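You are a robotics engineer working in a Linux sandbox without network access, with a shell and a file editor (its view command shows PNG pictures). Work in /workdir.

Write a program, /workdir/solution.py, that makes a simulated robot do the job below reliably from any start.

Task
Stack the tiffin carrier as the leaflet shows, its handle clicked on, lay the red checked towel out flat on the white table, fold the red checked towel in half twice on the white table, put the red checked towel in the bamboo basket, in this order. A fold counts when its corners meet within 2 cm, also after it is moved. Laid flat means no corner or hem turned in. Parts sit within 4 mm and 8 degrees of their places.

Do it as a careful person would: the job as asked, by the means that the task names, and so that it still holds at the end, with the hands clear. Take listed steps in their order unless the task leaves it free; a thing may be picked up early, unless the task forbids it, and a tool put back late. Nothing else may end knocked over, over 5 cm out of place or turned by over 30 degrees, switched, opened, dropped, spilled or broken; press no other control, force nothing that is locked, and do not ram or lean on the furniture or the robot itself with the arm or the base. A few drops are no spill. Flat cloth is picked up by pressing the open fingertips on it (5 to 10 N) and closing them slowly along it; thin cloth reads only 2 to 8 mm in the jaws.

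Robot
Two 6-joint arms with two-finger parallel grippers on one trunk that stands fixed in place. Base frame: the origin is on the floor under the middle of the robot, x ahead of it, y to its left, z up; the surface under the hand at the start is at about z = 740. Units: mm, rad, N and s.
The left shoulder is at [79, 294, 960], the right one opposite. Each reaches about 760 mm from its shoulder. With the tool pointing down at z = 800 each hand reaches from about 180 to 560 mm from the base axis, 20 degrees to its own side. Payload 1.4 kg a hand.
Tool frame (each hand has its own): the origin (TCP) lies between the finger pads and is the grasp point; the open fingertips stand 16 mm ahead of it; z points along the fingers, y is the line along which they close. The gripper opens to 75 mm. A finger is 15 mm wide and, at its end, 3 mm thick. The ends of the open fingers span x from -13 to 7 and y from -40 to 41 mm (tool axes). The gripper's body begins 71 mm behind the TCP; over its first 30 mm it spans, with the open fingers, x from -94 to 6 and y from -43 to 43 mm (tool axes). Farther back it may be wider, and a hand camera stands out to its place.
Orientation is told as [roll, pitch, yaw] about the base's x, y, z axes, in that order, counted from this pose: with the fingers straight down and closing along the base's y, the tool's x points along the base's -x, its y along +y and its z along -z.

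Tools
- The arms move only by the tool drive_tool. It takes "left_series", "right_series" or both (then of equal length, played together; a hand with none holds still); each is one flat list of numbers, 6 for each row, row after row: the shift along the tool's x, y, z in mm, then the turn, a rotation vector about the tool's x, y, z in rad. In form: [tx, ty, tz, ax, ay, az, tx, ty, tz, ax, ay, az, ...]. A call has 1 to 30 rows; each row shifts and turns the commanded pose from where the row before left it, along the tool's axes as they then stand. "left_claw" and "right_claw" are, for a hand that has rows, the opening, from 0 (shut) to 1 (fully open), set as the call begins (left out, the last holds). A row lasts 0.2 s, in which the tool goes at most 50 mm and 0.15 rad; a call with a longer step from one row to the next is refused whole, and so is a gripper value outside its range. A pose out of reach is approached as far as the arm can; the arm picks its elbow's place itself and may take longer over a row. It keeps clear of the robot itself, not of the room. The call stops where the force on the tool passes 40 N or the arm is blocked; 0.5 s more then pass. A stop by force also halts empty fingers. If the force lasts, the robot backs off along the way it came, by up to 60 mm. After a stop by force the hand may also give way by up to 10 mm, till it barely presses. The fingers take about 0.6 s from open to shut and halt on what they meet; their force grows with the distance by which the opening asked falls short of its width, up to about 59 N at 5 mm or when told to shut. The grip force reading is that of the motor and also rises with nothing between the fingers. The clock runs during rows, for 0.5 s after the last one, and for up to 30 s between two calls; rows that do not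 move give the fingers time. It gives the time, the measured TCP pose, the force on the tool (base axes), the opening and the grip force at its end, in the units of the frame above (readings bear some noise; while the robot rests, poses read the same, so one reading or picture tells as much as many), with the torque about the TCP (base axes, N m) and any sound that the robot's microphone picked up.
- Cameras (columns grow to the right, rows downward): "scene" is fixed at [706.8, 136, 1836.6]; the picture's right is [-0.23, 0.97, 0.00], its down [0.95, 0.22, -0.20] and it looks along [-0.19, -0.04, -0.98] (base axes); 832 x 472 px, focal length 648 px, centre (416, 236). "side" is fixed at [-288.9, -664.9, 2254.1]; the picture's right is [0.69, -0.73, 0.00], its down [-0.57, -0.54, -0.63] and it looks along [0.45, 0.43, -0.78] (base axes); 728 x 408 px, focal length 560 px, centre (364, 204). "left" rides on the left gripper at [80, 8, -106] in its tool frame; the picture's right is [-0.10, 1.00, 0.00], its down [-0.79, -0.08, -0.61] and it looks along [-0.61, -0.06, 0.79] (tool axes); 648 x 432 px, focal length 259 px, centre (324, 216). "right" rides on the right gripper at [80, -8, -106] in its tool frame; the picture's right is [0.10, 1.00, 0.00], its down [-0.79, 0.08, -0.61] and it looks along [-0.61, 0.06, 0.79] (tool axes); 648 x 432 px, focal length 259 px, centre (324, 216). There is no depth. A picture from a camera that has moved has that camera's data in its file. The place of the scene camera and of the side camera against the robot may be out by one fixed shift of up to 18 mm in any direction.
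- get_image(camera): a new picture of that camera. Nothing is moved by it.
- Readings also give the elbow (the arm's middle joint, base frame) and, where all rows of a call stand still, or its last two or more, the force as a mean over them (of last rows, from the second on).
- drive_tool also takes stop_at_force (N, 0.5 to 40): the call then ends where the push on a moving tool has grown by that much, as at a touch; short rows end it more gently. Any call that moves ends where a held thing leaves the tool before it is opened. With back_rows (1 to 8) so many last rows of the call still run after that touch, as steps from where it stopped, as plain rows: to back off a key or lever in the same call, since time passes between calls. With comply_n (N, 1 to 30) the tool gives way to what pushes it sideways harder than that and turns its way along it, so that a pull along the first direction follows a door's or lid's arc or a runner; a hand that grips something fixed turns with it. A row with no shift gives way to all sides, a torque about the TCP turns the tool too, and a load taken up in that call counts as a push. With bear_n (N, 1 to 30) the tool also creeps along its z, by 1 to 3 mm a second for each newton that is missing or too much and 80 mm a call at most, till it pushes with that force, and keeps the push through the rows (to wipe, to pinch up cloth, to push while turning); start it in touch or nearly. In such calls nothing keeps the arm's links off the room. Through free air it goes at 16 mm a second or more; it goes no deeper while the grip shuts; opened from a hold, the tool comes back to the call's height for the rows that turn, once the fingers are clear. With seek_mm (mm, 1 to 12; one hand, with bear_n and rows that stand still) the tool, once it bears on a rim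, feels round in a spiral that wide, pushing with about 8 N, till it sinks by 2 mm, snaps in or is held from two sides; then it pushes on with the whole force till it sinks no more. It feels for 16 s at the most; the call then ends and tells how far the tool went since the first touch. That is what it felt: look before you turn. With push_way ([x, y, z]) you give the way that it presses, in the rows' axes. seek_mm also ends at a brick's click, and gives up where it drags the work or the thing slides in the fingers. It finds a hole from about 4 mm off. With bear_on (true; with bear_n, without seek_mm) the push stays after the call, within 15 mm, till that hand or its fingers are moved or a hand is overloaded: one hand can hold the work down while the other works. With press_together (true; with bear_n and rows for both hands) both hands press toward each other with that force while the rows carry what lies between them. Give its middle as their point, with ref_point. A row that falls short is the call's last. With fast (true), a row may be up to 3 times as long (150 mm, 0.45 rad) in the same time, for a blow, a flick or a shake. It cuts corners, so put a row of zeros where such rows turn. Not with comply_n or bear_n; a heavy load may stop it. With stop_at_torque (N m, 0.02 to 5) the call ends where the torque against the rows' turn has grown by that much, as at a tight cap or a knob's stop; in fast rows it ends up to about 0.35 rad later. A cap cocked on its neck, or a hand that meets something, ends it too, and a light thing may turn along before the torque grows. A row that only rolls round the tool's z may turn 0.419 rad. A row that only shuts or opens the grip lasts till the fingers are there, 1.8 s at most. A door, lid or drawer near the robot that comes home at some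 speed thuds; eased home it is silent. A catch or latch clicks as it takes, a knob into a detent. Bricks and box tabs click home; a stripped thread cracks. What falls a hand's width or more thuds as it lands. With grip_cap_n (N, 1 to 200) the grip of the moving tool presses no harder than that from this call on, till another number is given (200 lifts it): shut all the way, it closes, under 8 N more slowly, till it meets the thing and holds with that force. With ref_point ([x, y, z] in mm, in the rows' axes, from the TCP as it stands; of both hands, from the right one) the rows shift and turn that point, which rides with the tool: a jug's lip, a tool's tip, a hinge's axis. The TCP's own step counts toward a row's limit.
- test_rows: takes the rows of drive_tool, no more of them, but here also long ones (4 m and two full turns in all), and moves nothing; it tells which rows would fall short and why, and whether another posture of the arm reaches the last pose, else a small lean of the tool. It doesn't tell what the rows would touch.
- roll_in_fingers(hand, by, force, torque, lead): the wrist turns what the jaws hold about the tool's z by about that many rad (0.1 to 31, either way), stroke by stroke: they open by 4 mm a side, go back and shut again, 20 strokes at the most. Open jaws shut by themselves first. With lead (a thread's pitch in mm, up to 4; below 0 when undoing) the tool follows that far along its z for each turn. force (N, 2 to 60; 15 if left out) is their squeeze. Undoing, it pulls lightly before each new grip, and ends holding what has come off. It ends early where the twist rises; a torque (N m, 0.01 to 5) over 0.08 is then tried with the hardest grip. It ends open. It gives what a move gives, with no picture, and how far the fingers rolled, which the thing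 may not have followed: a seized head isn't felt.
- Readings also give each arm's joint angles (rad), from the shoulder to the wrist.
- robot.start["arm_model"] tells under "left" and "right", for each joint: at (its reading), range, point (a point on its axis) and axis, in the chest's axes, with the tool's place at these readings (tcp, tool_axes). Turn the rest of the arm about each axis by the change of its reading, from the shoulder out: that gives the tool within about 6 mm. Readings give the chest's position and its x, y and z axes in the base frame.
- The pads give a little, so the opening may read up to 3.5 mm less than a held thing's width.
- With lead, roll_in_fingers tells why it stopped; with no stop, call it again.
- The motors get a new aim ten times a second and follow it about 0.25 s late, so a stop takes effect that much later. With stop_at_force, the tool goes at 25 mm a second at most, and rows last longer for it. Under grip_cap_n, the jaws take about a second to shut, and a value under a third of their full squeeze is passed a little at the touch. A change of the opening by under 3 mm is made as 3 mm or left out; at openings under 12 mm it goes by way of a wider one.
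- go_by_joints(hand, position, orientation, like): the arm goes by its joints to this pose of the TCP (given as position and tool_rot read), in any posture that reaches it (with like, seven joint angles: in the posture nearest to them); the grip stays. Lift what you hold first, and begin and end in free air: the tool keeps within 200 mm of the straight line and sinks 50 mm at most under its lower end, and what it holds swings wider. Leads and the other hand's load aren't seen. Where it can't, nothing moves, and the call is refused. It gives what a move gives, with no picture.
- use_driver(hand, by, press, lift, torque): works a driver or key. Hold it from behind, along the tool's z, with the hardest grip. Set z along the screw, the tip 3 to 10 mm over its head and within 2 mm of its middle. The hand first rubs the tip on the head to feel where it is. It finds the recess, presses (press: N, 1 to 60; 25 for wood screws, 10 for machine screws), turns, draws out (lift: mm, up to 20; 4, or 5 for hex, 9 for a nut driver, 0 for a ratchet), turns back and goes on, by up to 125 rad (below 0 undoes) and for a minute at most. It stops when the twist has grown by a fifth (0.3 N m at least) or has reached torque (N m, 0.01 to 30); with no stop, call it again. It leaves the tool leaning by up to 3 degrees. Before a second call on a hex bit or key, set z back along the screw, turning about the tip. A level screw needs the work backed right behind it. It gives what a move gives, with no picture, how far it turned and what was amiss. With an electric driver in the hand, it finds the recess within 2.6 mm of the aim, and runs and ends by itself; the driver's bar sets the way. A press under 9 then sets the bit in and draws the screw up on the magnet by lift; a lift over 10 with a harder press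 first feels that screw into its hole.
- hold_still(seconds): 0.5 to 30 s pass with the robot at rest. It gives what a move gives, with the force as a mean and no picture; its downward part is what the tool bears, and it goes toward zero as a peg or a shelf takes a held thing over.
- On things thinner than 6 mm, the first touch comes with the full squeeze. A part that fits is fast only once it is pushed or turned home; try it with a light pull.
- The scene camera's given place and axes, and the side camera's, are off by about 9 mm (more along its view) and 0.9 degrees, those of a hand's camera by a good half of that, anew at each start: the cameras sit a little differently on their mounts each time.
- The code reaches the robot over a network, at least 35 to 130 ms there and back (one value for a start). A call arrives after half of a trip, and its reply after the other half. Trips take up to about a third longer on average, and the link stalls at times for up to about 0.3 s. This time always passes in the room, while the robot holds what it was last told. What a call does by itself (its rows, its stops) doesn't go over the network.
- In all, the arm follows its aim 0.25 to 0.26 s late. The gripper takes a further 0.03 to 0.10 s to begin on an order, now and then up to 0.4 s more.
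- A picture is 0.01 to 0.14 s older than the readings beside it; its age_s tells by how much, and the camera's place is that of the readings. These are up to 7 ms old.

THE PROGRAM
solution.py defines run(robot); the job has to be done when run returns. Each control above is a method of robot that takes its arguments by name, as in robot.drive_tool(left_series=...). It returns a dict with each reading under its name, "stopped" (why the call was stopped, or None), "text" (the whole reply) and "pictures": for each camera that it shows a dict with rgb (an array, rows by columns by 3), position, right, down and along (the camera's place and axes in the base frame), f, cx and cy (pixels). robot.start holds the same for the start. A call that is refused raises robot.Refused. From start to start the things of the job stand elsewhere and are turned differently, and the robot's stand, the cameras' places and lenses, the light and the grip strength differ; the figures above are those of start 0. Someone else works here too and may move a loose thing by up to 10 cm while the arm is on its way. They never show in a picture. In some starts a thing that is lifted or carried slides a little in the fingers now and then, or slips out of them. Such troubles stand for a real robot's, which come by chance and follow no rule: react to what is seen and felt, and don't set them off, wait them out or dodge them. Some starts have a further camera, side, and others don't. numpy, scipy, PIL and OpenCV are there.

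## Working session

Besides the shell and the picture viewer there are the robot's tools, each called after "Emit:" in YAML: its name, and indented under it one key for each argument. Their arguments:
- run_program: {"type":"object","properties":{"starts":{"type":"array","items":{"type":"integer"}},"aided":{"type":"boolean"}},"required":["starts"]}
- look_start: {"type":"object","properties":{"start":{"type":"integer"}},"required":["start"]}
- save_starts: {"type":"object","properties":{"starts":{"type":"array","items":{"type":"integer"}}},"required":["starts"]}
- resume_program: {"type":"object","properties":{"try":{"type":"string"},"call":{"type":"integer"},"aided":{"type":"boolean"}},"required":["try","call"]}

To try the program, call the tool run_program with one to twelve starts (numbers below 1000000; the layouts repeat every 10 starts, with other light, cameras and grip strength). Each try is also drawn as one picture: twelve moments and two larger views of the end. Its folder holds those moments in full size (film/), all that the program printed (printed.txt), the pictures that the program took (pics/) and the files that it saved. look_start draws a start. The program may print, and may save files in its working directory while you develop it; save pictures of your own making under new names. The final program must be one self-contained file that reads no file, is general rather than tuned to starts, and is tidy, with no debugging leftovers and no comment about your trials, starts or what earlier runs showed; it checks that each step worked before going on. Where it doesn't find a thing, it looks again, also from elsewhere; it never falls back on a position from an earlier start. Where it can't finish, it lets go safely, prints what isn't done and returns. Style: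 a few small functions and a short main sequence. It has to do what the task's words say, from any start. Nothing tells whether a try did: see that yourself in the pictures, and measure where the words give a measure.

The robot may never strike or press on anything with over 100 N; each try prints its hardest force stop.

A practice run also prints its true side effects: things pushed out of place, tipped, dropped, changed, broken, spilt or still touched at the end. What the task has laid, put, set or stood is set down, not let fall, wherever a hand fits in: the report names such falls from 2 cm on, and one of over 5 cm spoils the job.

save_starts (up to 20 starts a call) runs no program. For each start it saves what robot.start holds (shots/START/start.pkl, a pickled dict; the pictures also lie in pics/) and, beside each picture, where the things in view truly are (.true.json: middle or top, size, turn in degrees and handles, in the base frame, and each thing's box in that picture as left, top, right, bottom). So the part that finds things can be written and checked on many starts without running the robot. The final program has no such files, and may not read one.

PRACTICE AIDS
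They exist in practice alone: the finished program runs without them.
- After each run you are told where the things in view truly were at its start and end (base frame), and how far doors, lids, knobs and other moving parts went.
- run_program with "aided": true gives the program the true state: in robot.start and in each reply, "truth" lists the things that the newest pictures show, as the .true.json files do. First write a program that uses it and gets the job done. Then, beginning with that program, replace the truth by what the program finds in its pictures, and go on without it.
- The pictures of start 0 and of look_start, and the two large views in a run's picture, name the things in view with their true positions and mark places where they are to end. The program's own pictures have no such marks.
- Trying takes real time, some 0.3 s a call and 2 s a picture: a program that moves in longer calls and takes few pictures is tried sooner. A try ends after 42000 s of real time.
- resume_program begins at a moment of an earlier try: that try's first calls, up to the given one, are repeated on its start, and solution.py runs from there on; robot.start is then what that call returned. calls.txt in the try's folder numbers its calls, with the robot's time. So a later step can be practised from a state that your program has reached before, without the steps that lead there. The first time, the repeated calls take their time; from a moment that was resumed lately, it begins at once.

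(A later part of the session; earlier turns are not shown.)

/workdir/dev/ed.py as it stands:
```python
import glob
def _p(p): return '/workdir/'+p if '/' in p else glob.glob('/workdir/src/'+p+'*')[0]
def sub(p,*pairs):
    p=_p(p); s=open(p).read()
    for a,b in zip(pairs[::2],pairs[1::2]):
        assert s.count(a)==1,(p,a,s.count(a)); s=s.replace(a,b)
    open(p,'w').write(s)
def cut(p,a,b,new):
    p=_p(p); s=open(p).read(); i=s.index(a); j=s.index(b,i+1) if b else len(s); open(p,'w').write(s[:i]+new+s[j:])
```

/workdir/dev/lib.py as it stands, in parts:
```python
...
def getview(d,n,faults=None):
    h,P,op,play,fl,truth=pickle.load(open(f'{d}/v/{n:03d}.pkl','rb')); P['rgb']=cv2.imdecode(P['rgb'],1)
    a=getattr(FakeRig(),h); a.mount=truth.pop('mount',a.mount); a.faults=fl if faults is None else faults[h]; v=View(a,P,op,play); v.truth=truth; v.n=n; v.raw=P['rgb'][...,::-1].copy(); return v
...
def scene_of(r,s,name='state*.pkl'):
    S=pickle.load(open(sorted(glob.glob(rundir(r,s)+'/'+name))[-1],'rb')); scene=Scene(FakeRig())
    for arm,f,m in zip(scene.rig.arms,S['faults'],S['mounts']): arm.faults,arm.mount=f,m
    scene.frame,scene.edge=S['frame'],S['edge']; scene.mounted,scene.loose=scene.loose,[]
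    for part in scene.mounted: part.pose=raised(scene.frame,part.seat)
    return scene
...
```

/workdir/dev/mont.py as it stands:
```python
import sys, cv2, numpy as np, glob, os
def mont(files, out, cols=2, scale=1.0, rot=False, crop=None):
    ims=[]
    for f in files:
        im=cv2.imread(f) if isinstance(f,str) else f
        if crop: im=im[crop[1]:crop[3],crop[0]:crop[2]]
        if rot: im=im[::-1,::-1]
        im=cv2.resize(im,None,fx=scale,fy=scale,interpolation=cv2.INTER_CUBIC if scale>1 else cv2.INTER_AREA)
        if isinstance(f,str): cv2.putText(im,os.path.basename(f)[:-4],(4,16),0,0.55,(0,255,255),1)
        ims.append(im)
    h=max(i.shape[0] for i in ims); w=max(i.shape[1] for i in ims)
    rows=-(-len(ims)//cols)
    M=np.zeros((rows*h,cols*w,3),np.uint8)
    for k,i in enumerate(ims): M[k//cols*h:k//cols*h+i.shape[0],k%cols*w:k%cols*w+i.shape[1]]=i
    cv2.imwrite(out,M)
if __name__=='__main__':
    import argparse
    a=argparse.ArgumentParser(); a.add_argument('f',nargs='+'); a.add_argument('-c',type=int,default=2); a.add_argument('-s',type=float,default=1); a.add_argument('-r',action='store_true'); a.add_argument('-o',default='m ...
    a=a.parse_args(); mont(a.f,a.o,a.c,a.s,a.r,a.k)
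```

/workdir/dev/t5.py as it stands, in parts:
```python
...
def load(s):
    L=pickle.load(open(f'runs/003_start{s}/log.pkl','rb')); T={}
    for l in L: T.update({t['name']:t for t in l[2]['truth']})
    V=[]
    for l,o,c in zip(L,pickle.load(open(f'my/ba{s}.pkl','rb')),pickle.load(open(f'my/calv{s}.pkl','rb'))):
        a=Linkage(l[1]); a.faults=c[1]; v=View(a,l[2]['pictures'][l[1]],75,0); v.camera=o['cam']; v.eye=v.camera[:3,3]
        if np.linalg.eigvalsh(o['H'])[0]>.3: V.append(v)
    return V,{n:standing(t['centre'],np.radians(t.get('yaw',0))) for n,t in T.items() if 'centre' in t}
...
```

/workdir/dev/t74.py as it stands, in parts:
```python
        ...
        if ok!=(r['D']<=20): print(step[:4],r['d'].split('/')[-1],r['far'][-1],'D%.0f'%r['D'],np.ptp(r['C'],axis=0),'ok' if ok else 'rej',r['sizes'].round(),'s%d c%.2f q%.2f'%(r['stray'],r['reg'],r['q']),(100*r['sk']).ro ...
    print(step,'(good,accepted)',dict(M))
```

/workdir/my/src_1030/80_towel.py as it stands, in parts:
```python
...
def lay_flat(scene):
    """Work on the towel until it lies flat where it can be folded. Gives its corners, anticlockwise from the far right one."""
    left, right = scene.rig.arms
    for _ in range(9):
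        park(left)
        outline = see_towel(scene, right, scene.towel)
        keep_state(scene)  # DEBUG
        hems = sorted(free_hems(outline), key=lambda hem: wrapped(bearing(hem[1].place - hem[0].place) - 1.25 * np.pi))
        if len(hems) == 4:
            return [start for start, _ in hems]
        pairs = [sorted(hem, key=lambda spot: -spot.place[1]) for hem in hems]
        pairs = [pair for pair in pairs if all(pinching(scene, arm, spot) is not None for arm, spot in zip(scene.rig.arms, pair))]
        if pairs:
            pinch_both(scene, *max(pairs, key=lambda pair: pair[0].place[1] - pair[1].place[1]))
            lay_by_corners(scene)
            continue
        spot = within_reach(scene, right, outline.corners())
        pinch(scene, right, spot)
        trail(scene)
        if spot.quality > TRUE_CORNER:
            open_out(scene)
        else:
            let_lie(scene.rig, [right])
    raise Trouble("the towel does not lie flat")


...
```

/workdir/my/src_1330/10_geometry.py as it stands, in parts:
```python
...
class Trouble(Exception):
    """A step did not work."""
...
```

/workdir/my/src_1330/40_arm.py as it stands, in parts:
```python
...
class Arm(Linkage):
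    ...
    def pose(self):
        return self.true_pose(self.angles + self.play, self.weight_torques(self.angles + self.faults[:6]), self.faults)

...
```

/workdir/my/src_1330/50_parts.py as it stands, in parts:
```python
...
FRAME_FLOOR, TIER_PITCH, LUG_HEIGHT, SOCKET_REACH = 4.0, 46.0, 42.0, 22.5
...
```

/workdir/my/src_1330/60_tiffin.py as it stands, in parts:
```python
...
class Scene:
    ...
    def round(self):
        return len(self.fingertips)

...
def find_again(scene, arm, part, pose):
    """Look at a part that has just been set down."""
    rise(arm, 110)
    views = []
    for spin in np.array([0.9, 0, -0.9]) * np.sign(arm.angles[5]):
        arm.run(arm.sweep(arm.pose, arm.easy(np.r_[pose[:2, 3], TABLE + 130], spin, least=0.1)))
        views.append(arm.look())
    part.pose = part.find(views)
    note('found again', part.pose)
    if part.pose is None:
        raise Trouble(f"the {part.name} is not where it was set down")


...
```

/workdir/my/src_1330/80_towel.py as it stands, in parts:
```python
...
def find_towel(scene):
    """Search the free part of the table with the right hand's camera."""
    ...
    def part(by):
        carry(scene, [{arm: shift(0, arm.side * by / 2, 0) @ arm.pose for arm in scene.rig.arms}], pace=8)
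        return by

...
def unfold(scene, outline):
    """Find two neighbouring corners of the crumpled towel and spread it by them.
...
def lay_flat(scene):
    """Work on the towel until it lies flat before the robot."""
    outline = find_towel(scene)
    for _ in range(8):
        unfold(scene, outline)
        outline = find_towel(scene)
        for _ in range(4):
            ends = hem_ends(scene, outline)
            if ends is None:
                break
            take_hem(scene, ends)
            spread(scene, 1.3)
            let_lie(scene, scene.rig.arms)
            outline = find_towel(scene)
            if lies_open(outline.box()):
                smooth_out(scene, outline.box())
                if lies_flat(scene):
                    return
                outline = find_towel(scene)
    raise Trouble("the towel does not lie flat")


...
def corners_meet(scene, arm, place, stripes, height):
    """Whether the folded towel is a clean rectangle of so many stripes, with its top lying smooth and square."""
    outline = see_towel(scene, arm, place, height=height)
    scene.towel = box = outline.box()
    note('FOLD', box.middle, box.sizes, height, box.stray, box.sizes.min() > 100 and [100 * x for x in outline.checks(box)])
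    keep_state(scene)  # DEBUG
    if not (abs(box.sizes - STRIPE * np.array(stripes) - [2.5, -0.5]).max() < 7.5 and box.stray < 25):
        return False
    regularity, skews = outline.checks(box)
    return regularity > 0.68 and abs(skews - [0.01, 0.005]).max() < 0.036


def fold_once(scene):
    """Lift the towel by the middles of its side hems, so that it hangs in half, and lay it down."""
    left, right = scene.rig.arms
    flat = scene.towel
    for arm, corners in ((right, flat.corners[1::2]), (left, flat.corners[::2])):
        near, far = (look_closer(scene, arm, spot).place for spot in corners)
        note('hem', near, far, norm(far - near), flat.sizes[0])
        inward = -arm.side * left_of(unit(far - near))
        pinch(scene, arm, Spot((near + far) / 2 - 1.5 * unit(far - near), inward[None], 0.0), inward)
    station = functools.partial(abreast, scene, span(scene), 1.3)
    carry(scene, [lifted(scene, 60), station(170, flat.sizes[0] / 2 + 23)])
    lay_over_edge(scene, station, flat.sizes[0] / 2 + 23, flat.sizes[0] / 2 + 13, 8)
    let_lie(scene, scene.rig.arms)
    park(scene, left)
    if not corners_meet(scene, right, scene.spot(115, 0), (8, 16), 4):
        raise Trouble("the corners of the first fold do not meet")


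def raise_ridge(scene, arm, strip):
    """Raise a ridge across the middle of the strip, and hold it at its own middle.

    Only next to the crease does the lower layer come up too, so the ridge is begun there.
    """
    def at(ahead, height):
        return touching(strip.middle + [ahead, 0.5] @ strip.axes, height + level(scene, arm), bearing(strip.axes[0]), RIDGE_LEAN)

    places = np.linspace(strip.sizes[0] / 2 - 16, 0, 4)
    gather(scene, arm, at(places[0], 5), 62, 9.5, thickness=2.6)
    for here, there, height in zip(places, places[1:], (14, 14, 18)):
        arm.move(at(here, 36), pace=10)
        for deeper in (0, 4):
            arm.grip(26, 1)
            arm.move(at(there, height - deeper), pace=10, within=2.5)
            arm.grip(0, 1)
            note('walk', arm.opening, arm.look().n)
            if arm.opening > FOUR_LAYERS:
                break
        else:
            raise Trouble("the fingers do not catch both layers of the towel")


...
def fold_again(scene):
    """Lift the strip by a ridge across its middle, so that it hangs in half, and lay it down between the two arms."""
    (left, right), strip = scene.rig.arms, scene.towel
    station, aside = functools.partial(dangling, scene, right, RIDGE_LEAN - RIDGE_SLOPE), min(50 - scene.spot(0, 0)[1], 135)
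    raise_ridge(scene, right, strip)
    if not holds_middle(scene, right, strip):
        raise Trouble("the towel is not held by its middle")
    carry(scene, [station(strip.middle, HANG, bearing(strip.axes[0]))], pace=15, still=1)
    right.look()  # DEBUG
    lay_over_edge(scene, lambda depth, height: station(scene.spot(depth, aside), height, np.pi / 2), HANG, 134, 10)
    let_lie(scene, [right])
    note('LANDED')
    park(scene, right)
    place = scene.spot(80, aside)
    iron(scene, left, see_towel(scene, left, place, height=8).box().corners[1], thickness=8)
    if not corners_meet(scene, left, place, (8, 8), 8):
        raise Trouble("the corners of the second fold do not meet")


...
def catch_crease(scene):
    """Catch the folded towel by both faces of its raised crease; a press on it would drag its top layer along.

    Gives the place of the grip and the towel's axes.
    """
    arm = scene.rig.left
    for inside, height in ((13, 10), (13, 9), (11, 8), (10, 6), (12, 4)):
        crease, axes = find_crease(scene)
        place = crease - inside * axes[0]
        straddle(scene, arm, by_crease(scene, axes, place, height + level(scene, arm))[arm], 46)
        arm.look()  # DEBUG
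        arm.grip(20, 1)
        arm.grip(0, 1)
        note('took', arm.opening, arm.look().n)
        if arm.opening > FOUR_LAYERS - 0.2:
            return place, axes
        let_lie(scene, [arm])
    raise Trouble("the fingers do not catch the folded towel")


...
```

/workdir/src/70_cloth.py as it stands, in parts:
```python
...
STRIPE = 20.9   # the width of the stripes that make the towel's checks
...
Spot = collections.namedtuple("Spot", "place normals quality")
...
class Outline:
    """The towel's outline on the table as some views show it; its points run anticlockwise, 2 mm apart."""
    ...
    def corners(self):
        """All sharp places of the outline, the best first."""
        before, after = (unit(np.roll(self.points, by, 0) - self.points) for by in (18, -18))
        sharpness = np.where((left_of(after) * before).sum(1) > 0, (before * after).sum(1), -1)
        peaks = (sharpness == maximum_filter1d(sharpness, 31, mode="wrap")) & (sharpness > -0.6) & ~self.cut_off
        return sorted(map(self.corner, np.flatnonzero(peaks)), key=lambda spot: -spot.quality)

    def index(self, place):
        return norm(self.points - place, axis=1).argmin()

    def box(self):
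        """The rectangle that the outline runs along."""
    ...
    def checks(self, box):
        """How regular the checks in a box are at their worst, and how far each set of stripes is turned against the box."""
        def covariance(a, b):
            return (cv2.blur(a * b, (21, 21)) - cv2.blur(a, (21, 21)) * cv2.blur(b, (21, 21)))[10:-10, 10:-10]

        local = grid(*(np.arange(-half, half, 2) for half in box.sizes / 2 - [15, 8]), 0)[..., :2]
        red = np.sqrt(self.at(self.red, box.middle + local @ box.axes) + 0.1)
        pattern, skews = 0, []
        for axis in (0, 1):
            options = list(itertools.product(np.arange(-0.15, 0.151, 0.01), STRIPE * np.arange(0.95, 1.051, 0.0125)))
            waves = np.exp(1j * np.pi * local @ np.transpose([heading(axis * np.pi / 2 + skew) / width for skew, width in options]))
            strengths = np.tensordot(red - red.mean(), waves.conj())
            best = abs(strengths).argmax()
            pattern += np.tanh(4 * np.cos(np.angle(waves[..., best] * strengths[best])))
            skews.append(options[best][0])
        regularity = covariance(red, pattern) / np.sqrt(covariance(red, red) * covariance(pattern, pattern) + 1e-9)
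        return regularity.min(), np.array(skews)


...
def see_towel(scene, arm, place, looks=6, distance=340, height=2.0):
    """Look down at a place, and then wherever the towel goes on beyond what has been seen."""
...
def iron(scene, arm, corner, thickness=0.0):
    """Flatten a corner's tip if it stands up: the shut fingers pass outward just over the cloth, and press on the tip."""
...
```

```bash
cd /workdir/dev; cat t90.py; echo ------; cat t91.py; echo -----; cat lib.py; echo ----; cat dry.py | head -80; ls ../runs | awk -F_ '{print $1}' | sort | uniq -c | tail -30; du -sh ../runs/08*_start* | head -30
```

```text
from lib import *
def feats(o,box):
    def covariance(a,b): return (cv2.blur(a*b,(21,21))-cv2.blur(a,(21,21))*cv2.blur(b,(21,21)))[10:-10,10:-10]
    local=grid(*(np.arange(-half,half,2) for half in box.sizes/2-[15,8]),0)[...,:2]; red=np.sqrt(o.at(o.red,box.middle+local@box.axes)+.1); pattern,sk,wd,ph=0,[],[],[]
    for axis in (0,1):
        options=list(itertools.product(np.arange(-.15,.151,.01),STRIPE*np.arange(.95,1.051,.00625)))
        waves=np.exp(1j*np.pi*local@np.transpose([heading(axis*np.pi/2+s)/w for s,w in options])); st=np.tensordot(red-red.mean(),waves.conj()); b=abs(st).argmax()
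        pattern+=np.tanh(4*np.cos(np.angle(waves[...,b]*st[b]))); sk.append(options[b][0]); wd.append(options[b][1]/STRIPE); ph.append(-np.angle(st[b])/np.pi*STRIPE)
    R=covariance(red,pattern)/np.sqrt(covariance(red,red)*covariance(pattern,pattern)+1e-9)
    return R.min(),np.array(sk),np.array(wd),np.array(ph)
if __name__=='__main__':
  rows=[]
  for d in sorted(glob.glob('/workdir/runs/*_start*')):
    r=int(d.split('/')[-1][:3]); s=d.split('start')[1]
    if r<int(sys.argv[1]) or not glob.glob(d+'/state*') or not glob.glob(d+'/v/*'): continue
    sc=scene_of(r,s)
    for l in open(d+'/log.txt'):
        if 'TRUE red' in l: C=np.array(eval(l[l.index('(')+1:l.index(']]')+2]))
        if l.startswith('towel'): N=[int(x) for x in l.split()[1].split(',')]
        if l.startswith('FOLD') and l.split()[3] in ('4','8','12'):
            h=int(l.split()[3]); V=[getview(d,n) for n in N]; o=Outline(V,sc.edge,h); b=o.box(); D=np.sort(cdist(C,C)[np.triu_indices(4,1)]); D2=np.sort(cdist(C[:,:2],C[:,:2])[np.triu_indices(4,1)])
            if b.sizes.min()>140: rows.append(('%d:%s@%d'%(r,s,N[-1]),h,D[1] if h==4 else D[-1],D2[1] if h==4 else D2[-1],b.sizes,b.stray,*feats(o,b)))
  pickle.dump(rows,open('/workdir/my/folds.pkl','wb'))
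------
from lib import *
rows=pickle.load(open('/workdir/my/folds.pkl','rb'))
for n,h,D,D2,sz,st,c,sk,wd,ph in sorted((r for r in rows if str(r[1]) in sys.argv[1].split(',')),key=lambda r:r[2]):
    print('%-12s %d D%d/%d'%(n,h,D,D2),'%d,%d'%tuple(sz),'n%d,%d'%tuple(sz/wd[1]),'s%d c%d'%(st,100*c),'a%d,%d'%tuple(np.round(100*sk)),'w%d,%d'%tuple(np.round(1000*wd-1000)),'p%d,%d'%tuple(ph.round()))
-----
import glob,pickle,sys,time,json,os
os.environ['OPENBLAS_NUM_THREADS']='1'
for _f in sorted(glob.glob('/workdir/src/*.py')): exec(compile(open(_f).read(),_f,'exec'))
from mont import mont
np.set_printoptions(precision=2,suppress=True,linewidth=170)
def bgr(x,g=150): return np.clip(x[...,::-1]*g,0,255).astype(np.uint8).copy()
def note(*a): pass
class FakeRig:
    def __init__(s):
        s.readings=pickle.load(open('/workdir/shots/0/start.pkl','rb')); s.left,s.right=s.arms=Arm(s,'left'),Arm(s,'right')
def rundir(r,s=None): return sorted(glob.glob(f'/workdir/runs/{r:03d}_*'+('' if s is None else f'start{s}')))[0]
def getview(d,n,faults=None):
    h,P,op,play,fl,truth=pickle.load(open(f'{d}/v/{n:03d}.pkl','rb')); P['rgb']=cv2.imdecode(P['rgb'],1)
    a=getattr(FakeRig(),h); a.mount=truth.pop('mount',a.mount); a.faults=fl if faults is None else faults[h]; v=View(a,P,op,play); v.truth=truth; v.n=n; v.raw=P['rgb'][...,::-1].copy(); return v
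def looks(d): return sorted(int(os.path.basename(f)[:-4]) for f in glob.glob(d+'/v/*.pkl'))
def lab(im,t): cv2.putText(im,str(t),(4,18),0,.6,(0,255,255),2); return im
def dots(im,v,X,col=(0,255,255),k=1):
    for p in v.pixels(X).reshape(-1,2): cv2.circle(im,tuple(np.clip(np.round((p+.5)*k-.5),-99,9999).astype(int)),1,col,-1)
import re
def PP(t):
    x,y,z,a,b,c=map(float,re.findall(r'-?\d+\.\d+',t)[:6]); return shift(x,y,z)@turn('z',np.radians(a))@turn('y',np.radians(b))@turn('x',np.radians(c))
def rigid(A,B):
    a,b=A.mean(0),B.mean(0); H=(A-a).T@(B-b); th=np.arctan2(H[0,1]-H[1,0],H[0,0]+H[1,1]); return shift(b,0)@turn('z',th)@shift(-a,0)
def surveyed(r,s):
    """calibrated survey views, gauge (mine->truth), truth"""
    d=rundir(r,s); f=f'/workdir/my/cal_{r}_{s}.pkl'; N=looks(d)[:11]
    if not os.path.exists(f):
        V=[getview(d,n) for n in N]; rig=FakeRig()
        for v in V: v.arm=getattr(rig,v.arm.name)
        tips=[(W[0],fingertip_pixels(W)) for W in (V[:5],V[5:])]
        for _ in range(2):
            S=[(v,find_tiers(v)) for v in V]; calibrate(rig.arms,S,tips)
        C=np.array([np.median([rim_centre(v,t[k],TABLE+RIM_HEIGHT) for v,t in S if k in t],0)[:2] for k in TIERS])
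        pickle.dump(({a.name:a.faults for a in rig.arms},rigid(C,np.array([V[-1].truth[k]['centre'][:2] for k in TIERS]))),open(f,'wb'))
    F,G=pickle.load(open(f,'rb')); V=[getview(d,n,F) for n in N]
    return V,G,V[-1].truth
SETS=[(7,0),(8,1),(8,2),(8,3),(7,4),(8,5),(8,6),(8,7),(8,8),(8,9)]
def gauge_of(d):
    L=open(d+'/log.txt').read().split('\n'); lk=None
    for l in L:
        if l.startswith('   look'): lk=int(l.split()[1])
        if l.startswith('survey'): break
    sv=[PP(t) for t in re.findall('<.*?>',l)][:4]; v=getview(d,lk)
    return rigid(np.array([p[:2,3] for p in sv]),np.array([v.truth[k]['centre'][:2] for k in ('tiffin frame',)+TIERS]))
def held_views(r,s):
    d=rundir(r,s); G=gauge_of(d); out=[]; k=-1; name=''; prev=None
    for l in open(d+'/log.txt'):
        if l.startswith('nominal'): k+=1; name=TIERS[k]; prev=PP(l)@DOWN
        if l.startswith('take'): name=l[5:].split(' left')[0].split(' right')[0]; prev=PP(l)@DOWN
        if l.startswith('   look'): n=int(l.split()[1])
        if l.startswith('held'):
            g=PP(l)@DOWN; v=getview(d,n); v.arm.held=Tier('a',0) if 'tier' in name else Lid('l',0); v.arm.hold=g
            v.torques=v.arm.weight_torques(v.angles+v.arm.faults[:6]); v.place(v.arm.faults); out.append((name,v,prev,g,G)); prev=g
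    return out
def scene_of(r,s,name='state*.pkl'):
    S=pickle.load(open(sorted(glob.glob(rundir(r,s)+'/'+name))[-1],'rb')); scene=Scene(FakeRig())
    for arm,f,m in zip(scene.rig.arms,S['faults'],S['mounts']): arm.faults,arm.mount=f,m
    scene.frame,scene.edge=S['frame'],S['edge']; scene.mounted,scene.loose=scene.loose,[]
    for part in scene.mounted: part.pose=raised(scene.frame,part.seat)
    return scene
def before(d,pat,k):
    N=[];out=[]
    for l in open(d+'/log.txt'):
        if l.startswith('   look'): N.append(int(l.split()[1]))
        if re.match(pat,l): out.append((N[-k:],l))
    return out
def views_after(d,N):
    h=getview(d,N[-1]).arm.name; nxt=[n for n in looks(d) if n>N[-1]][:8]
    F=[v.arm.faults for v in (getview(d,n) for n in nxt) if v.arm.name==h]
    return [getview(d,n,{h:F[0]} if F else None) for n in N]
----
# kinematic dry run of the towel steps over all layouts
import lib
from lib import *
import traceback
class Bot:
    class Refused(Exception): pass
    def __init__(s): s.start=pickle.load(open('/workdir/shots/0/start.pkl','rb')); s.R=dict(s.start); s.t=0
    def test_rows(s,**k): return {'text':''}
    def drive_tool(s,**k):
        s.R=R=dict(s.R); R['stopped']=None; R['text']=''; n=0
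        for h in ('left','right'):
            if h+'_series' not in k: continue
            r,p,y=R[h+'_tool_rot']; P=shift(R[h+'_position'])@turn('z',y)@turn('y',p)@turn('x',r)@DOWN
            for row in np.reshape(k[h+'_series'],(-1,6)):
                assert norm(row[:3])<=50 and norm(row[3:])<=.15,row
                P=P@step_pose(row)
            n=len(k[h+'_series'])//6
            R[h+'_position']=P[:3,3]; R[h+'_tool_rot']=Rotation.from_matrix((P@DOWN)[:3,:3]).as_euler('xyz')
            if h+'_claw' in k: R[h+'_opening']=max(3,k[h+'_claw']*75)
        s.t+=.6+.2*n
        return R
for f in sys.argv[1:]: exec(open(f).read(),lib.__dict__)
class V: n=0
Arm.look=lambda s:V
lib.look_closer=lambda sc,a,s:(look_at(sc,a,s.place,240),s)[1]
lib.keep_state=lambda s:0
lib.holds_middle=lambda *a:True
def cf(scene,arm,place,st,h):
    sizes=STRIPE*np.array(st)
    look_at(scene,arm,place); scene.towel=Box(place,np.eye(2),np.array(sizes),0,[]); return True
lib.corners_meet=cf
class OO:
    def __init__(s,*a): s.points=np.array([fingertips(a) for a in scene.rig.arms]); s.cut_off=np.zeros(2,bool)
lib.Outline=OO
lib.see_towel=lambda sc,a,p,**k:(look_at(sc,a,p,k.get("distance",340)),O(Box(p,np.eye(2),np.array([170,165.]),0,[0,spot(p-83,p)])))[1]
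def make(s):
    d=rundir(11,s); T=getview(d,looks(d)[10]).truth; scene=Scene(Rig(Bot()))
    scene.frame=standing(T['tiffin frame']['centre'],np.radians(T['tiffin frame']['yaw'])); scene.edge=standing((T['white table']['top'][0]-T['white table']['size'][1]/2,0))
    scene.mounted,scene.loose=scene.loose,[]
    for part in scene.mounted: part.pose=raised(scene.frame,part.seat)
    B=standing(T['bamboo basket']['centre'],wrapped(np.radians(T['bamboo basket']['yaw']),np.pi/2)); lib.basket_in=lambda *v:B
    for a in scene.rig.arms: park(scene, a)
    return scene,T
def spot(p,mid):
    a=bearing(mid-p); return Spot(p,np.array([heading(a-np.pi/4),heading(a+np.pi/4)]),.8)
def flat(scene):
    m=scene.spot(195,0); return Box(m,np.eye(2),np.array([334.,334]),0,[spot(m+167*np.array(w),m) for w in ((-1,1),(-1,-1),(1,1),(1,-1))])
def s_trail(scene):
    L,R=scene.rig.arms
    pinch(scene,R,spot(np.array([450.,-330]),np.array([480.,-280]))); trail(scene,R); look_at(scene,L,scene.spot(140,20)); A=spot(scene.spot(140,40),scene.spot(140,-100)); assert can_take(scene,L,A,fingertips(R),False),'A'; pinch(scene,L,A)
    carry(scene,[lifted(scene,100),abreast(scene,340,.9,150,350)])
    for sp in (430,215,260,290,350): lay_over_edge(scene,functools.partial(abreast,scene,sp,.9,slant=np.interp(sp,(320,360),(0,.22))),min(345,690-sp),335,10)
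    let_lie(scene,[R]); look_at(scene,R,scene.spot(100,-70))
    for aside,d in ((-50,60),(-120,130)):
        D=spot(scene.spot(d,aside),scene.spot(300,aside)); assert can_take(scene,R,D,fingertips(L)),'D'
    pinch(scene,R,D,fingertips(L)-D.place); carry(scene,[lifted(scene,100),abreast(scene,290,1.1,150,350)]); lay_over_edge(scene,functools.partial(abreast,scene,290,1.3),345,335,10)
    carry(scene,[abreast(scene,290,1.1,150,350)]); put_towel_down(scene); park(scene, R); scene.holding=[L]; L.grip(0); trail(scene,L); let_lie(scene,[L])
class O:
    def __init__(s,b): s.b=b
    def box(s): return s.b
def s_spread(scene):
    def ft(scene):
        park(scene, scene.rig.left); look_at(scene,scene.rig.right,scene.spot(170,-60)); b=flat(scene); d=np.array([-120.,0]); return O(Box(b.middle+d,b.axes,b.sizes,0,[c._replace(place=c.place+d) for c in b.corners]))
    lib.find_towel=ft; park(scene, scene.rig.left); b=flat(scene); smooth_out(scene,b._replace(corners=[c._replace(quality=0) for c in b.corners]))
def s_f1(scene): lib.find_towel=lambda sc:(park(scene, sc.rig.left),O(flat(sc)))[1]; assert lies_flat(scene); park(scene, scene.rig.left); scene.towel=flat(scene); fold_once(scene)
for s in (20,21,22,13,24,25,16,27,28,29):
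    scene,T=make(s); out=[]
    for f in (s_trail,s_spread,s_f1,fold_again,put_in_basket,fetch_back):
        try: f(scene); out.append('%d'%scene.rig.robot.t)
        except Exception as e:
            out.append('%s: %s %s'%(f.__name__,e,[(x.name,x.lineno) for x in traceback.extract_tb(e.__traceback__)][1:]))
            scene.holding=[]
            for a in scene.rig.arms: park(scene, a)
    print(s,scene.edge[0,3],scene.frame[:2,3],*out)
      1 053
      1 054
      1 055
      1 056
      1 057
      1 058
      1 059
      1 060
      1 061
      1 062
      1 063
     12 064
      1 065
     10 066
      1 067
      1 068
      1 069
      1 070
     10 071
      1 072
     12 073
      1 074
      1 075
      1 076
      1 077
      1 078
      1 079
      1 080
     12 081
     12 082
13M	../runs/080_start65
8.0K	../runs/081_start118
8.0K	../runs/081_start119
8.0K	../runs/081_start120
28K	../runs/081_start121
8.0K	../runs/081_start122
8.0K	../runs/081_start123
8.0K	../runs/081_start125
8.0K	../runs/081_start127
4.0K	../runs/081_start134
4.0K	../runs/081_start136
16K	../runs/081_start144
28K	../runs/081_start146
262M	../runs/082_start120
257M	../runs/082_start121
293M	../runs/082_start123
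309M	../runs/082_start125
276M	../runs/082_start130
281M	../runs/082_start131
242M	../runs/082_start133
130M	../runs/082_start135
230M	../runs/082_start144
234M	../runs/082_start146
155M	../runs/082_start154
215M	../runs/082_start156
```

```bash
cd /workdir/dev; cat > e.py <<'EOF'
from ed import *
sub('70_cloth',
'''"""How regular the checks in a box are at their worst, and how far each set of stripes is turned against the box."""''',
'''"""How regular the checks in a box are at their worst, how far each set of stripes is turned, and how wide they seem."""''',
"pattern, skews = 0, []\n        for axis in (0, 1):\n            options = list(itertools.product(np.arange(-0.15, 0.151, 0.01), STRIPE * np.arange(0.95, 1.051, 0.0125)))\n",
"options = list(itertools.product(np.arange(-0.15, 0.151, 0.01), STRIPE * np.arange(0.95, 1.045, 0.00625)))\n        pattern, found = 0, []\n        for axis in (0, 1):\n",
"skews.append(options[best][0])", "found.append(options[best])",
"return regularity.min(), np.array(skews)", "return regularity.min(), *np.transpose(found)")
cut('80_towel', "    if not (abs(box.sizes - STRIPE * np.array(stripes) - [2.5", "\n\ndef fold_once",
'''    if abs(box.sizes - STRIPE * np.array(stripes)).max() > 20 or not box.stray < 25:
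        return False
    regularity, skews, widths = outline.checks(box)
    longer, wider = (box.sizes / widths[1] - stripes) * STRIPE
    return -15 < longer < 8.5 and -6 < wider < 4.8 and regularity > 0.6 and abs(skews - [0, 0.01]).max() < 0.047
''')
sub('80_towel',
"[100 * x for x in outline.checks(box)]", "[100 * x for x in outline.checks(box)[:2]]",
"((13, 10), (13, 9), (11, 8), (10, 6), (12, 4))", "((11.5, 10), (11.5, 9), (10, 8), (9, 6), (11, 4))",
"strip.sizes[0] / 2 - 16, 0, 4", "strip.sizes[0] / 2 - 15, 0, 4",
"    iron(scene, left, see_towel(scene, left, place, height=8).box().corners[1], thickness=8)\n",
"    packet = see_towel(scene, left, place, height=8).box()\n    iron(scene, left, Spot(packet.middle - packet.sizes / 2 @ packet.axes, packet.axes, 0.0), thickness=8)\n")
sub('60_tiffin',
"    if part.pose is None:\n        raise Trouble(f\"the {part.name} is not in sight\")",
"    if part.pose is None or part.pose[2, 3] < seat[2, 3] - TIER_PITCH / 2:\n        raise Trouble(f\"the {part.name} is not in sight\")")
EOF
python3 e.py; cat > t92.py <<'EOF'
import lib
from lib import *
lib.keep_state=lambda s:0
rows=[]
for d in sorted(glob.glob('/workdir/runs/*_start*')):
    r=int(d.split('/')[-1][:3]); s=d.split('start')[1]
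    if r<int(sys.argv[1]) or not glob.glob(d+'/state*') or not glob.glob(d+'/v/*'): continue
    sc=scene_of(r,s)
    for l in open(d+'/log.txt'):
        if 'TRUE red' in l: C=np.array(eval(l[l.index('(')+1:l.index(']]')+2]))
        if l.startswith('towel'): N=[int(x) for x in l.split()[1].split(',')]
        if l.startswith('FOLD') and l.split()[3] in ('4','8','12'):
            h=int(l.split()[3]); V=[getview(d,n) for n in N]; o=Outline(V,sc.edge,h); D=np.sort(cdist(C,C)[np.triu_indices(4,1)])
            lib.see_towel=lambda *a,**k:o; st=(8,16) if h==4 else (8,8); ok=corners_meet(sc,None,None,st,h); b=sc.towel
            f=o.checks(b) if b.sizes.min()>140 else None
            rows.append(('%d:%s@%d'%(r,s,N[-1]),h,D[1] if h==4 else D[-1],ok,b.sizes,b.stray,f,None if f is None else (b.sizes/f[2][1]-st)*STRIPE))
pickle.dump(rows,open('/workdir/my/folds2.pkl','wb'))
for h in (4,8,12):
    R=[r for r in rows if r[1]==h]; print(h,'good',sum(r[2]<=20 for r in R),'accepted',sum(r[3] for r in R),'of',len(R), 'max accepted', sorted(round(r[2]) for r in R if r[3])[-8:])
    for r in R:
        if (r[2]<=18)!=r[3]: print('  ',r[0],'D%.0f'%r[2],r[3],r[4].round(),'s%.0f'%r[5],r[6] and ('c%.2f'%r[6][0],r[6][1]),r[7])
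EOF
time python3 t92.py 64 | head -70
```

```text
4 good 61 accepted 59 of 65 max accepted [11, 11, 12, 12, 12, 12, 15, 17]
   71:101@1660 D14 False [166. 326.] s9 ('c0.79', array([ 0.  , -0.04])) [3.55 0.32]
   82:120@721 D13 False [166. 336.] s6 ('c0.78', array([0.01, 0.02])) [1.12 5.78]
8 good 22 accepted 25 of 44 max accepted [17, 18, 20, 20, 21, 27, 39, 41]
   65:65@594 D20 True [164. 161.] s18 ('c0.81', array([0., 0.])) [ 2.67 -0.3 ]
   71:101@3050 D27 True [171. 163.] s7 ('c0.80', array([0.03, 0.03])) [ 7.79 -0.  ]
   71:98@624 D41 True [167. 166.] s18 ('c0.80', array([-0.01,  0.01])) [2.07 0.4 ]
   71:99@2055 D20 True [165. 163.] s17 ('c0.81', array([0.02, 0.02])) [ 1.56 -0.35]
   73:117@767 D39 True [171. 164.] s6 ('c0.79', array([0.02, 0.01])) [7.47 0.29]
   82:156@943 D21 True [163. 163.] s19 ('c0.81', array([0.01, 0.01])) [-1.18 -1.43]
12 good 14 accepted 15 of 20 max accepted [12, 13, 13, 14, 15, 15, 17, 23]
   82:130@1272 D23 True [164. 167.] s16 ('c0.78', array([-0.02,  0.04])) [0.54 3.92]
real	1m35.383s
user	1m26.494s
sys	0m9.499s
```

```bash
cd /workdir/dev; cat > t93.py <<'EOF'
from lib import *
rows=pickle.load(open('/workdir/my/folds2.pkl','rb'))
for r in sorted((r for r in rows if r[1]>4),key=lambda r:r[2]):
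    if r[6]: print('%-12s %2d D%.0f %s'%(r[0],r[1],r[2],'ok' if r[3] else '--'),'%d,%d'%tuple(r[4]),'s%.0f'%r[5],'c%.0f'%(100*r[6][0]),'a%d,%d'%tuple(np.round(100*r[6][1])),'e%.1f,%.1f'%tuple(r[7]))
EOF
python3 t93.py; cat t85.py; grep -n "TRUE red" ../runs/082_start130/log.txt | tail -400 | awk -F: '{print $1}' | tail -1; awk '/TRUE red/{t=$0} /^FOLD/{print $0; print t}' ../runs/082_start130/log.txt | cut -c1-200
```

```text
71:98@1943   12 D8 ok 164,161 s4 c74 a3,1 e0.1,-2.3
71:103@1023  12 D8 ok 165,160 s16 c80 a3,4 e5.2,-0.2
72:65@632     8 D8 ok 162,162 s18 c81 a3,1 e-0.3,-0.6
73:112@1114   8 D8 ok 169,166 s4 c80 a2,1 e2.9,0.8
73:108@903    8 D8 ok 168,165 s3 c80 a2,2 e2.0,-1.2
73:111@1243   8 D9 ok 163,159 s17 c79 a4,4 e1.3,-2.5
82:154@857   12 D10 ok 169,164 s6 c80 a-1,2 e4.3,-0.6
73:108@935   12 D11 ok 168,163 s4 c74 a3,2 e1.9,-2.4
82:144@900   12 D11 ok 169,163 s8 c80 a-3,-1 e5.4,-0.2
82:121@682    8 D12 ok 168,159 s20 c78 a4,2 e5.7,-3.1
69:65@692    12 D12 ok 164,159 s16 c79 a1,2 e3.8,-1.8
71:100@1416  12 D12 ok 165,163 s18 c82 a3,3 e4.8,3.2
82:135@658   12 D12 ok 166,160 s16 c81 a3,2 e5.1,-1.7
71:107@883   12 D13 ok 167,166 s6 c78 a0,3 e4.0,2.8
82:121@1205   8 D13 ok 167,163 s23 c79 a3,0 e2.4,-1.2
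82:154@815    8 D13 ok 169,163 s18 c80 a3,0 e3.2,-2.3
71:105@770   12 D13 ok 167,163 s10 c80 a1,0 e1.1,-2.3
79:65@610     8 D13 ok 163,161 s19 c82 a2,2 e0.6,-1.6
71:103@928    8 D14 ok 165,161 s20 c81 a1,1 e2.2,-1.5
71:107@851    8 D14 ok 167,163 s8 c80 a0,2 e2.7,-1.4
82:144@857    8 D14 ok 170,160 s17 c78 a1,-1 e6.8,-3.2
73:112@1146  12 D14 ok 169,164 s5 c78 a-2,-1 e6.8,1.7
70:65@626     8 D14 ok 163,160 s19 c81 a2,1 e0.5,-2.7
65:65@626    12 D15 ok 166,163 s17 c80 a1,2 e4.5,1.2
82:135@616    8 D15 ok 163,160 s17 c81 a2,1 e-0.1,-3.2
71:99@2088   12 D15 ok 166,163 s6 c82 a4,5 e4.0,0.4
80:65@610     8 D16 ok 164,160 s19 c80 a3,2 e3.5,-0.1
71:98@1908    8 D16 ok 168,165 s4 c81 a3,1 e2.5,-0.9
71:102@1718   8 D17 ok 166,161 s20 c79 a3,3 e2.3,-2.2
82:146@598    8 D17 ok 165,161 s19 c81 a-1,-1 e2.6,-1.3
71:105@735    8 D17 ok 163,164 s17 c80 a2,-1 e-2.5,-2.0
70:65@658    12 D17 ok 168,164 s16 c80 a-4,-1 e4.4,0.4
71:100@1362   8 D18 ok 165,160 s19 c81 a2,2 e2.7,-2.7
71:101@1081   8 D19 -- 168,164 s20 c81 a7,5 e5.8,1.5
65:65@594     8 D20 ok 163,160 s18 c81 a0,0 e2.7,-0.3
82:125@659    8 D20 -- 162,161 s14 c23 a1,1 e4.3,3.1
71:99@2055    8 D20 ok 164,162 s17 c81 a2,2 e1.6,-0.4
82:156@943    8 D21 ok 162,162 s19 c81 a1,1 e-1.2,-1.4
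82:130@1272  12 D23 ok 163,166 s16 c78 a-2,4 e0.5,3.9
82:130@1225   8 D24 -- 165,170 s11 c77 a3,4 e4.8,10.0
71:101@3050   8 D27 ok 170,163 s7 c80 a3,3 e7.8,-0.0
82:120@1182   8 D29 -- 179,162 s17 c76 a4,2 e18.5,0.6
71:102@2882   8 D33 -- 161,161 s9 c67 a13,6 e2.2,2.1
72:65@720     8 D36 -- 165,161 s13 c31 a5,5 e7.5,2.4
73:115@1867   8 D38 -- 176,163 s11 c81 a11,8 e14.5,1.1
72:65@752    12 D38 -- 169,167 s13 c65 a10,10 e7.1,4.9
73:117@767    8 D39 ok 171,164 s6 c79 a2,1 e7.5,0.3
73:117@726    8 D40 -- 177,164 s4 c79 a3,0 e14.0,0.0
71:98@624     8 D41 ok 167,165 s18 c80 a-1,1 e2.1,0.4
71:102@842    8 D44 -- 171,163 s16 c56 a15,15 e8.3,0.1
71:98@657    12 D45 -- 181,169 s8 c74 a0,2 e15.0,3.2
73:111@1288   8 D47 -- 164,169 s21 c78 a15,12 e1.1,6.3
71:98@1403    8 D49 -- 181,164 s4 c82 a0,0 e15.0,-1.3
82:125@1410   8 D49 -- 188,162 s9 c80 a4,0 e26.4,-0.6
73:117@801   12 D50 -- 189,165 s4 c79 a1,1 e24.7,0.3
71:99@977     8 D59 -- 171,174 s17 c52 a15,15 e7.8,10.2
71:101@1734   8 D61 -- 169,155 s15 c75 a4,-2 e4.1,-9.7
82:120@783    8 D61 -- 181,164 s12 c77 a3,0 e20.9,3.4
73:109@992    8 D62 -- 167,173 s16 c24 a15,15 e4.6,10.7
71:99@1685    8 D68 -- 163,165 s4 c0 a0,1 e4.5,7.2
71:102@1261   8 D76 -- 196,161 s17 c-4 a-1,15 e39.2,2.3
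71:102@1749  12 D101 -- 168,143 s14 c76 a11,6 e2.1,-23.1
82:156@986   12 D136 -- 160,163 s22 c-16 a-10,-15 e1.7,5.3
# top maps of fold checks: t85.py run height(4|8|12) [starts]
from lib import *
def tmap(V,o,h,c,rx,ry,k=2):
    cells=grid(np.arange(-rx,rx,CELL/k),np.arange(-ry,ry,CELL/k),TABLE+h)+np.r_[c,0]
    im=bgr(np.dstack([table_map(V,lambda v:v.rgb[...,j],cells)[0] for j in range(3)]),170)
    for p in (o.points-c+[rx,ry])/CELL*k: cv2.circle(im,(int(p[1]),int(p[0])),0,(0,255,0),-1)
    return im[::-1,::-1].copy()
if __name__=='__main__':
  ims=[]; H=[int(x) for x in sys.argv[2].split(',')]
  for d in sorted(glob.glob('/workdir/runs/%03d_start*'%int(sys.argv[1]))):
    s=d.split('start')[1]
    if len(sys.argv)>3 and s not in sys.argv[3:] or not glob.glob(d+'/state*'): continue
    sc=scene_of(int(sys.argv[1]),s)
    for l in open(d+'/log.txt'):
        if 'TRUE red' in l: C=np.array(eval(l[l.index('(')+1:l.index(']]')+2]))
        if l.startswith('towel'): N=[int(x) for x in l.split()[1].split(',')]
        if l.startswith('FOLD') and int(l.split()[3]) in H:
            h=int(l.split()[3]); V=[getview(d,n) for n in N]; o=Outline(V,sc.edge,h); b=o.box(); D=np.sort(cdist(C,C)[np.triu_indices(4,1)])
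            ims.append(lab(tmap(V,o,h,b.middle,125,205 if h==4 else 125),'%s@%d D%d %d,%d s%d'%(s,N[-1],D[1] if h==4 else D[-1],*b.sizes,b.stray)))
  mont(ims,'/workdir/my/a.png',3 if 4 in H else 5,.85 if 4 in H else .95)
2182
FOLD [430.3,-83.8] [164.6,340.2] 4 10.83 (61.60 [-3.0,-4.0])
      TRUE red checked towel ([[358,90,741],[356,76,742],[357,-258,741],[357,-239,748]],0.5,765)
FOLD [438.0,-81.3] [167.3,336.0] 4 5.35 (79.68 [1.0,-1.0])
      TRUE red checked towel ([[357,88,741],[369,91,742],[352,-246,741],[354,-243,745]],0.5,758)
FOLD [407.3,66.4] [168.9,172.9] 8 11.68 (75.56 [3.0,3.0])
      TRUE red checked towel ([[317,-20,744],[314,-6,746],[318,4,744],[319,1,743]],0.27,775)
FOLD [530.0,486.9] [167.0,168.1] 12 16.27 (77.51 [-1.0,5.0])
      TRUE red checked towel ([[440,405,749],[436,428,751],[441,420,751],[441,417,750]],0.26,769)
```

```bash
cd /workdir/dev; cat t61.py; python3 t61.py 82 | cut -c1-420
```

```text
from lib import *
for r in sys.argv[1:]:
  for d in sorted(glob.glob('/workdir/runs/0%s_start*'%r),key=lambda d:d[-1]):
    T=open(d+'/log.txt').read()
    if 'STEP lay_flat' not in T: continue
    L=('STEP lay_flat'+T.split('STEP lay_flat',1)[-1]).split('\n'); G={}; out=[]; order=''; t=int(re.findall(r' t(\d+) ',T.split('STEP lay_flat')[0])[-1]); op={}; st=False
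    for l in L:
        if l.startswith('   . '): t=int(l.split()[3][1:])
        if l.startswith('STEP'):
            step=l.split()[1]
            if step=='lay_flat': t0=t
            if step=='fold_once': out.append('=%ds'%(t-t0))
        if l.startswith('TROUBLE'): out.append('!'+step[:6]+'\n     ')
        if step!='lay_flat': continue
        if l.startswith('gather'): P=PP(l[l.index('<'):]); G[l.split()[1]]=P; order+=l.split()[1][0]; op[l.split()[1]]=l.split()[-2][:3]
        if l.startswith('towel'): order+='T'
        if l.startswith('span'):
            kind='H' if re.search('Tr+l+$',order) else 'A' if order[-1]=='l' else 'D'
            out.append('%s%d>%d'%(kind,norm((G['left']-G['right'])[:2,3]),float(l.split()[1])) if kind=='H' else '%s%s%d'%('r'*(order.count('rT')-1) if kind=='A' else '',kind,float(l.split()[1]))); order=''
        if l.startswith('STATE'): st=True
        if l.startswith('box'): w=l.split(); out.append(('SM[%d,%d]'%tuple(eval(w[2])) if st else '')+'s%d'%float(w[3])); st=False
    print(d[-7:].replace('start',':'),*out)
tart130 rA317 D250 A313 A350 D290 H280>291 s8 SM[333,333]s17 =598s !fold_o
      A326 rrrA353 D267 H278>291 s8 SM[333,334]s7 =578s !put_in
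     
tart120 A287 D262 H211>267 s77 rA375 D264 H278>297 s6 SM[335,333]s6 =596s !fold_a
      rA262 D302 H257>254 s35 SM[336,334]s17 =413s !fold_a
      !lay_fl
      rrA252
tart121 A359 D288 H279>287 s9 SM[333,334]s4 =365s !fold_a
      rrrA348 D255 A349 D276 H281>294 s7 SM[332,335]s8 =594s !fold_a
      rA274 D291 H286>281 s17 SM[332,333]s3 =401s
tart123 A388 D268 A409 D272 H273>289 s17 SM[331,339]s17 =484s !fold_o
      A271 D237 rA310 D255 H262>269 s14 SM[335,336]s7 =510s !fold_o
      A336 D269 H279>296 s9 SM[333,337]s7 =363s !fold_a
     
tart133 rA283 D260 !lay_fl
      rA410 D265 rA356 D284 H280>296 s10 SM[337,335]s9 =508s !fold_o
      rA284 D240 H256>256 s22 SM[333,343]s8 =389s !fold_o
      rA313 D297 A289
tart154 A414 D275 rrA379 D275 rA338 D331 H269>290 s10 SM[337,334]s4 =726s
tart144 A396 D276 A269 D236 !lay_fl
      rA355 D266 H280>297 s8 SM[333,332]s15 =349s !put_in
      rA284 D295 A318 D354 rrrA330 D323
tart125 !lay_fl
      rrA363 D247 H272>298 s16 SM[345,340]s9 =382s !fold_a
      A380 D275 H268>301 s14 SM[340,339]s17 H296>292 s10 SM[326,338]s20 H308>290 s14 SM[342,338]s7 =824s !fold_a
      rrA331
tart135 A352 D260 H265>287 s18 SM[336,334]s7 =394s
tart156 A335 D245 A381 D220 H211>210 s29 H257>251 s28 !lay_fl
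      rA305 H275>292 s7 SM[336,334]s4 =378s !put_in
      rA348 D246 A290
tart146 A304 D236 H282>298 s6 SM[334,334]s3 =343s !put_in
      A340 D265 !lay_fl
      rA335 D253 H274>290 s8 SM[335,335]s9 =343s !fold_a
      A327 D325 !lay_fl
      !lay_fl
      rrA348 D281
```

```bash
cd /workdir/dev; cat > e.py <<'EOF'
from ed import *
sub('80_towel',
'''    longer, wider = (box.sizes / widths[1] - stripes) * STRIPE
    return -15 < longer < 8.5 and -6 < wider < 4.8 and regularity''',
'''    longer, wider = box.sizes / widths[1] / stripes - 1
    return -0.09 < longer < 0.044 and -0.03 < wider < 0.022 and regularity''',
'''    for _ in range(8):
        unfold(scene, outline)
        outline = find_towel(scene)
        for _ in range(4):
            ends = hem_ends''','''    for _ in range(9):
        for _ in range(4):
            ends = hem_ends''',
'''                outline = find_towel(scene)
    raise Trouble("the towel does not lie flat")''','''                outline = find_towel(scene)
        unfold(scene, outline)
        outline = find_towel(scene)
    raise Trouble("the towel does not lie flat")''')
EOF
python3 e.py; python3 t92.py 64 | head -40; python3 - <<'EOF'
import pickle,numpy as np
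for r in sorted((r for r in pickle.load(open('/workdir/my/folds2.pkl','rb')) if r[1]==4),key=lambda r:r[2])[-12:]:
    print('%-12s %2d D%.0f %s'%(r[0],r[1],r[2],'ok' if r[3] else '--'),'%d,%d'%tuple(r[4]),'s%.0f'%r[5],r[6] and ('c%.0f'%(100*r[6][0]),'a%d,%d'%tuple(np.round(100*r[6][1])),'e%.1f,%.1f'%tuple(r[7])))
EOF
python3 dry.py
```

```text
4 good 61 accepted 61 of 65 max accepted [12, 12, 12, 12, 13, 15, 17, 26]
   71:101@1660 D14 False [166. 326.] s9 ('c0.79', array([ 0.  , -0.04])) [3.55 0.32]
   71:98@1006 D26 True [172. 337.] s19 ('c0.75', array([0.01, 0.04])) [6.6  7.35]
8 good 22 accepted 23 of 44 max accepted [17, 17, 17, 18, 20, 20, 21, 41]
   65:65@594 D20 True [164. 161.] s18 ('c0.81', array([0., 0.])) [ 2.67 -0.3 ]
   71:98@624 D41 True [167. 166.] s18 ('c0.80', array([-0.01,  0.01])) [2.07 0.4 ]
   71:99@2055 D20 True [165. 163.] s17 ('c0.81', array([0.02, 0.02])) [ 1.56 -0.35]
   82:156@943 D21 True [163. 163.] s19 ('c0.81', array([0.01, 0.01])) [-1.18 -1.43]
12 good 14 accepted 14 of 20 max accepted [12, 12, 13, 13, 14, 15, 15, 17]
71:100@1290   4 D12 ok 164,331 s12 ('c79', 'a1,-1', 'e-0.9,1.6')
73:109@910    4 D12 ok 166,330 s11 ('c79', 'a1,-1', 'e1.0,0.4')
82:146@540    4 D12 ok 165,331 s4 ('c80', 'a-1,-2', 'e0.2,1.6')
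82:130@1163   4 D12 ok 163,332 s17 ('c79', 'a1,-1', 'e-1.2,2.5')
82:120@721    4 D13 ok 166,335 s6 ('c78', 'a1,2', 'e1.1,5.8')
71:101@1660   4 D14 -- 166,326 s9 ('c79', 'a0,-4', 'e3.6,0.3')
71:107@775    4 D15 ok 167,330 s13 ('c79', 'a1,0', 'e2.2,0.2')
82:133@1152   4 D17 ok 169,339 s14 ('c76', 'a0,0', 'e0.9,3.3')
82:130@722    4 D20 -- 158,334 s12 ('c76', 'a-2,-4', 'e-5.4,6.5')
71:98@1006    4 D26 ok 171,337 s19 ('c75', 'a1,4', 'e6.6,7.4')
82:133@822    4 D44 -- 172,347 s14 ('c73', 'a-2,-2', 'e3.0,8.4')
82:123@1112   4 D48 -- 165,332 s19 ('c-8', 'a1,0', 'e-0.0,2.2')
20 330.0 [387. 261.] 179 255 376 429 483 516
21 330.0 [420. 300.] 178 253 374 428 481 514
22 330.0 [428. 251.] 179 255 377 430 482 515
13 330.0 [406. 300.] 178 253 374 428 480 513
24 280.0 [370. 300.] 177 252 372 425 477 510
25 330.0 [439. 398.] 178 252 372 426 478 508
16 230.0 [326. 352.] 178 253 371 424 475 508
27 330.0 [398. 264.] 179 255 376 429 481 513
28 330.0 [420. 350.] 178 253 373 427 480 513
29 330.0 [420. 250.] 179 255 376 429 481 513
```

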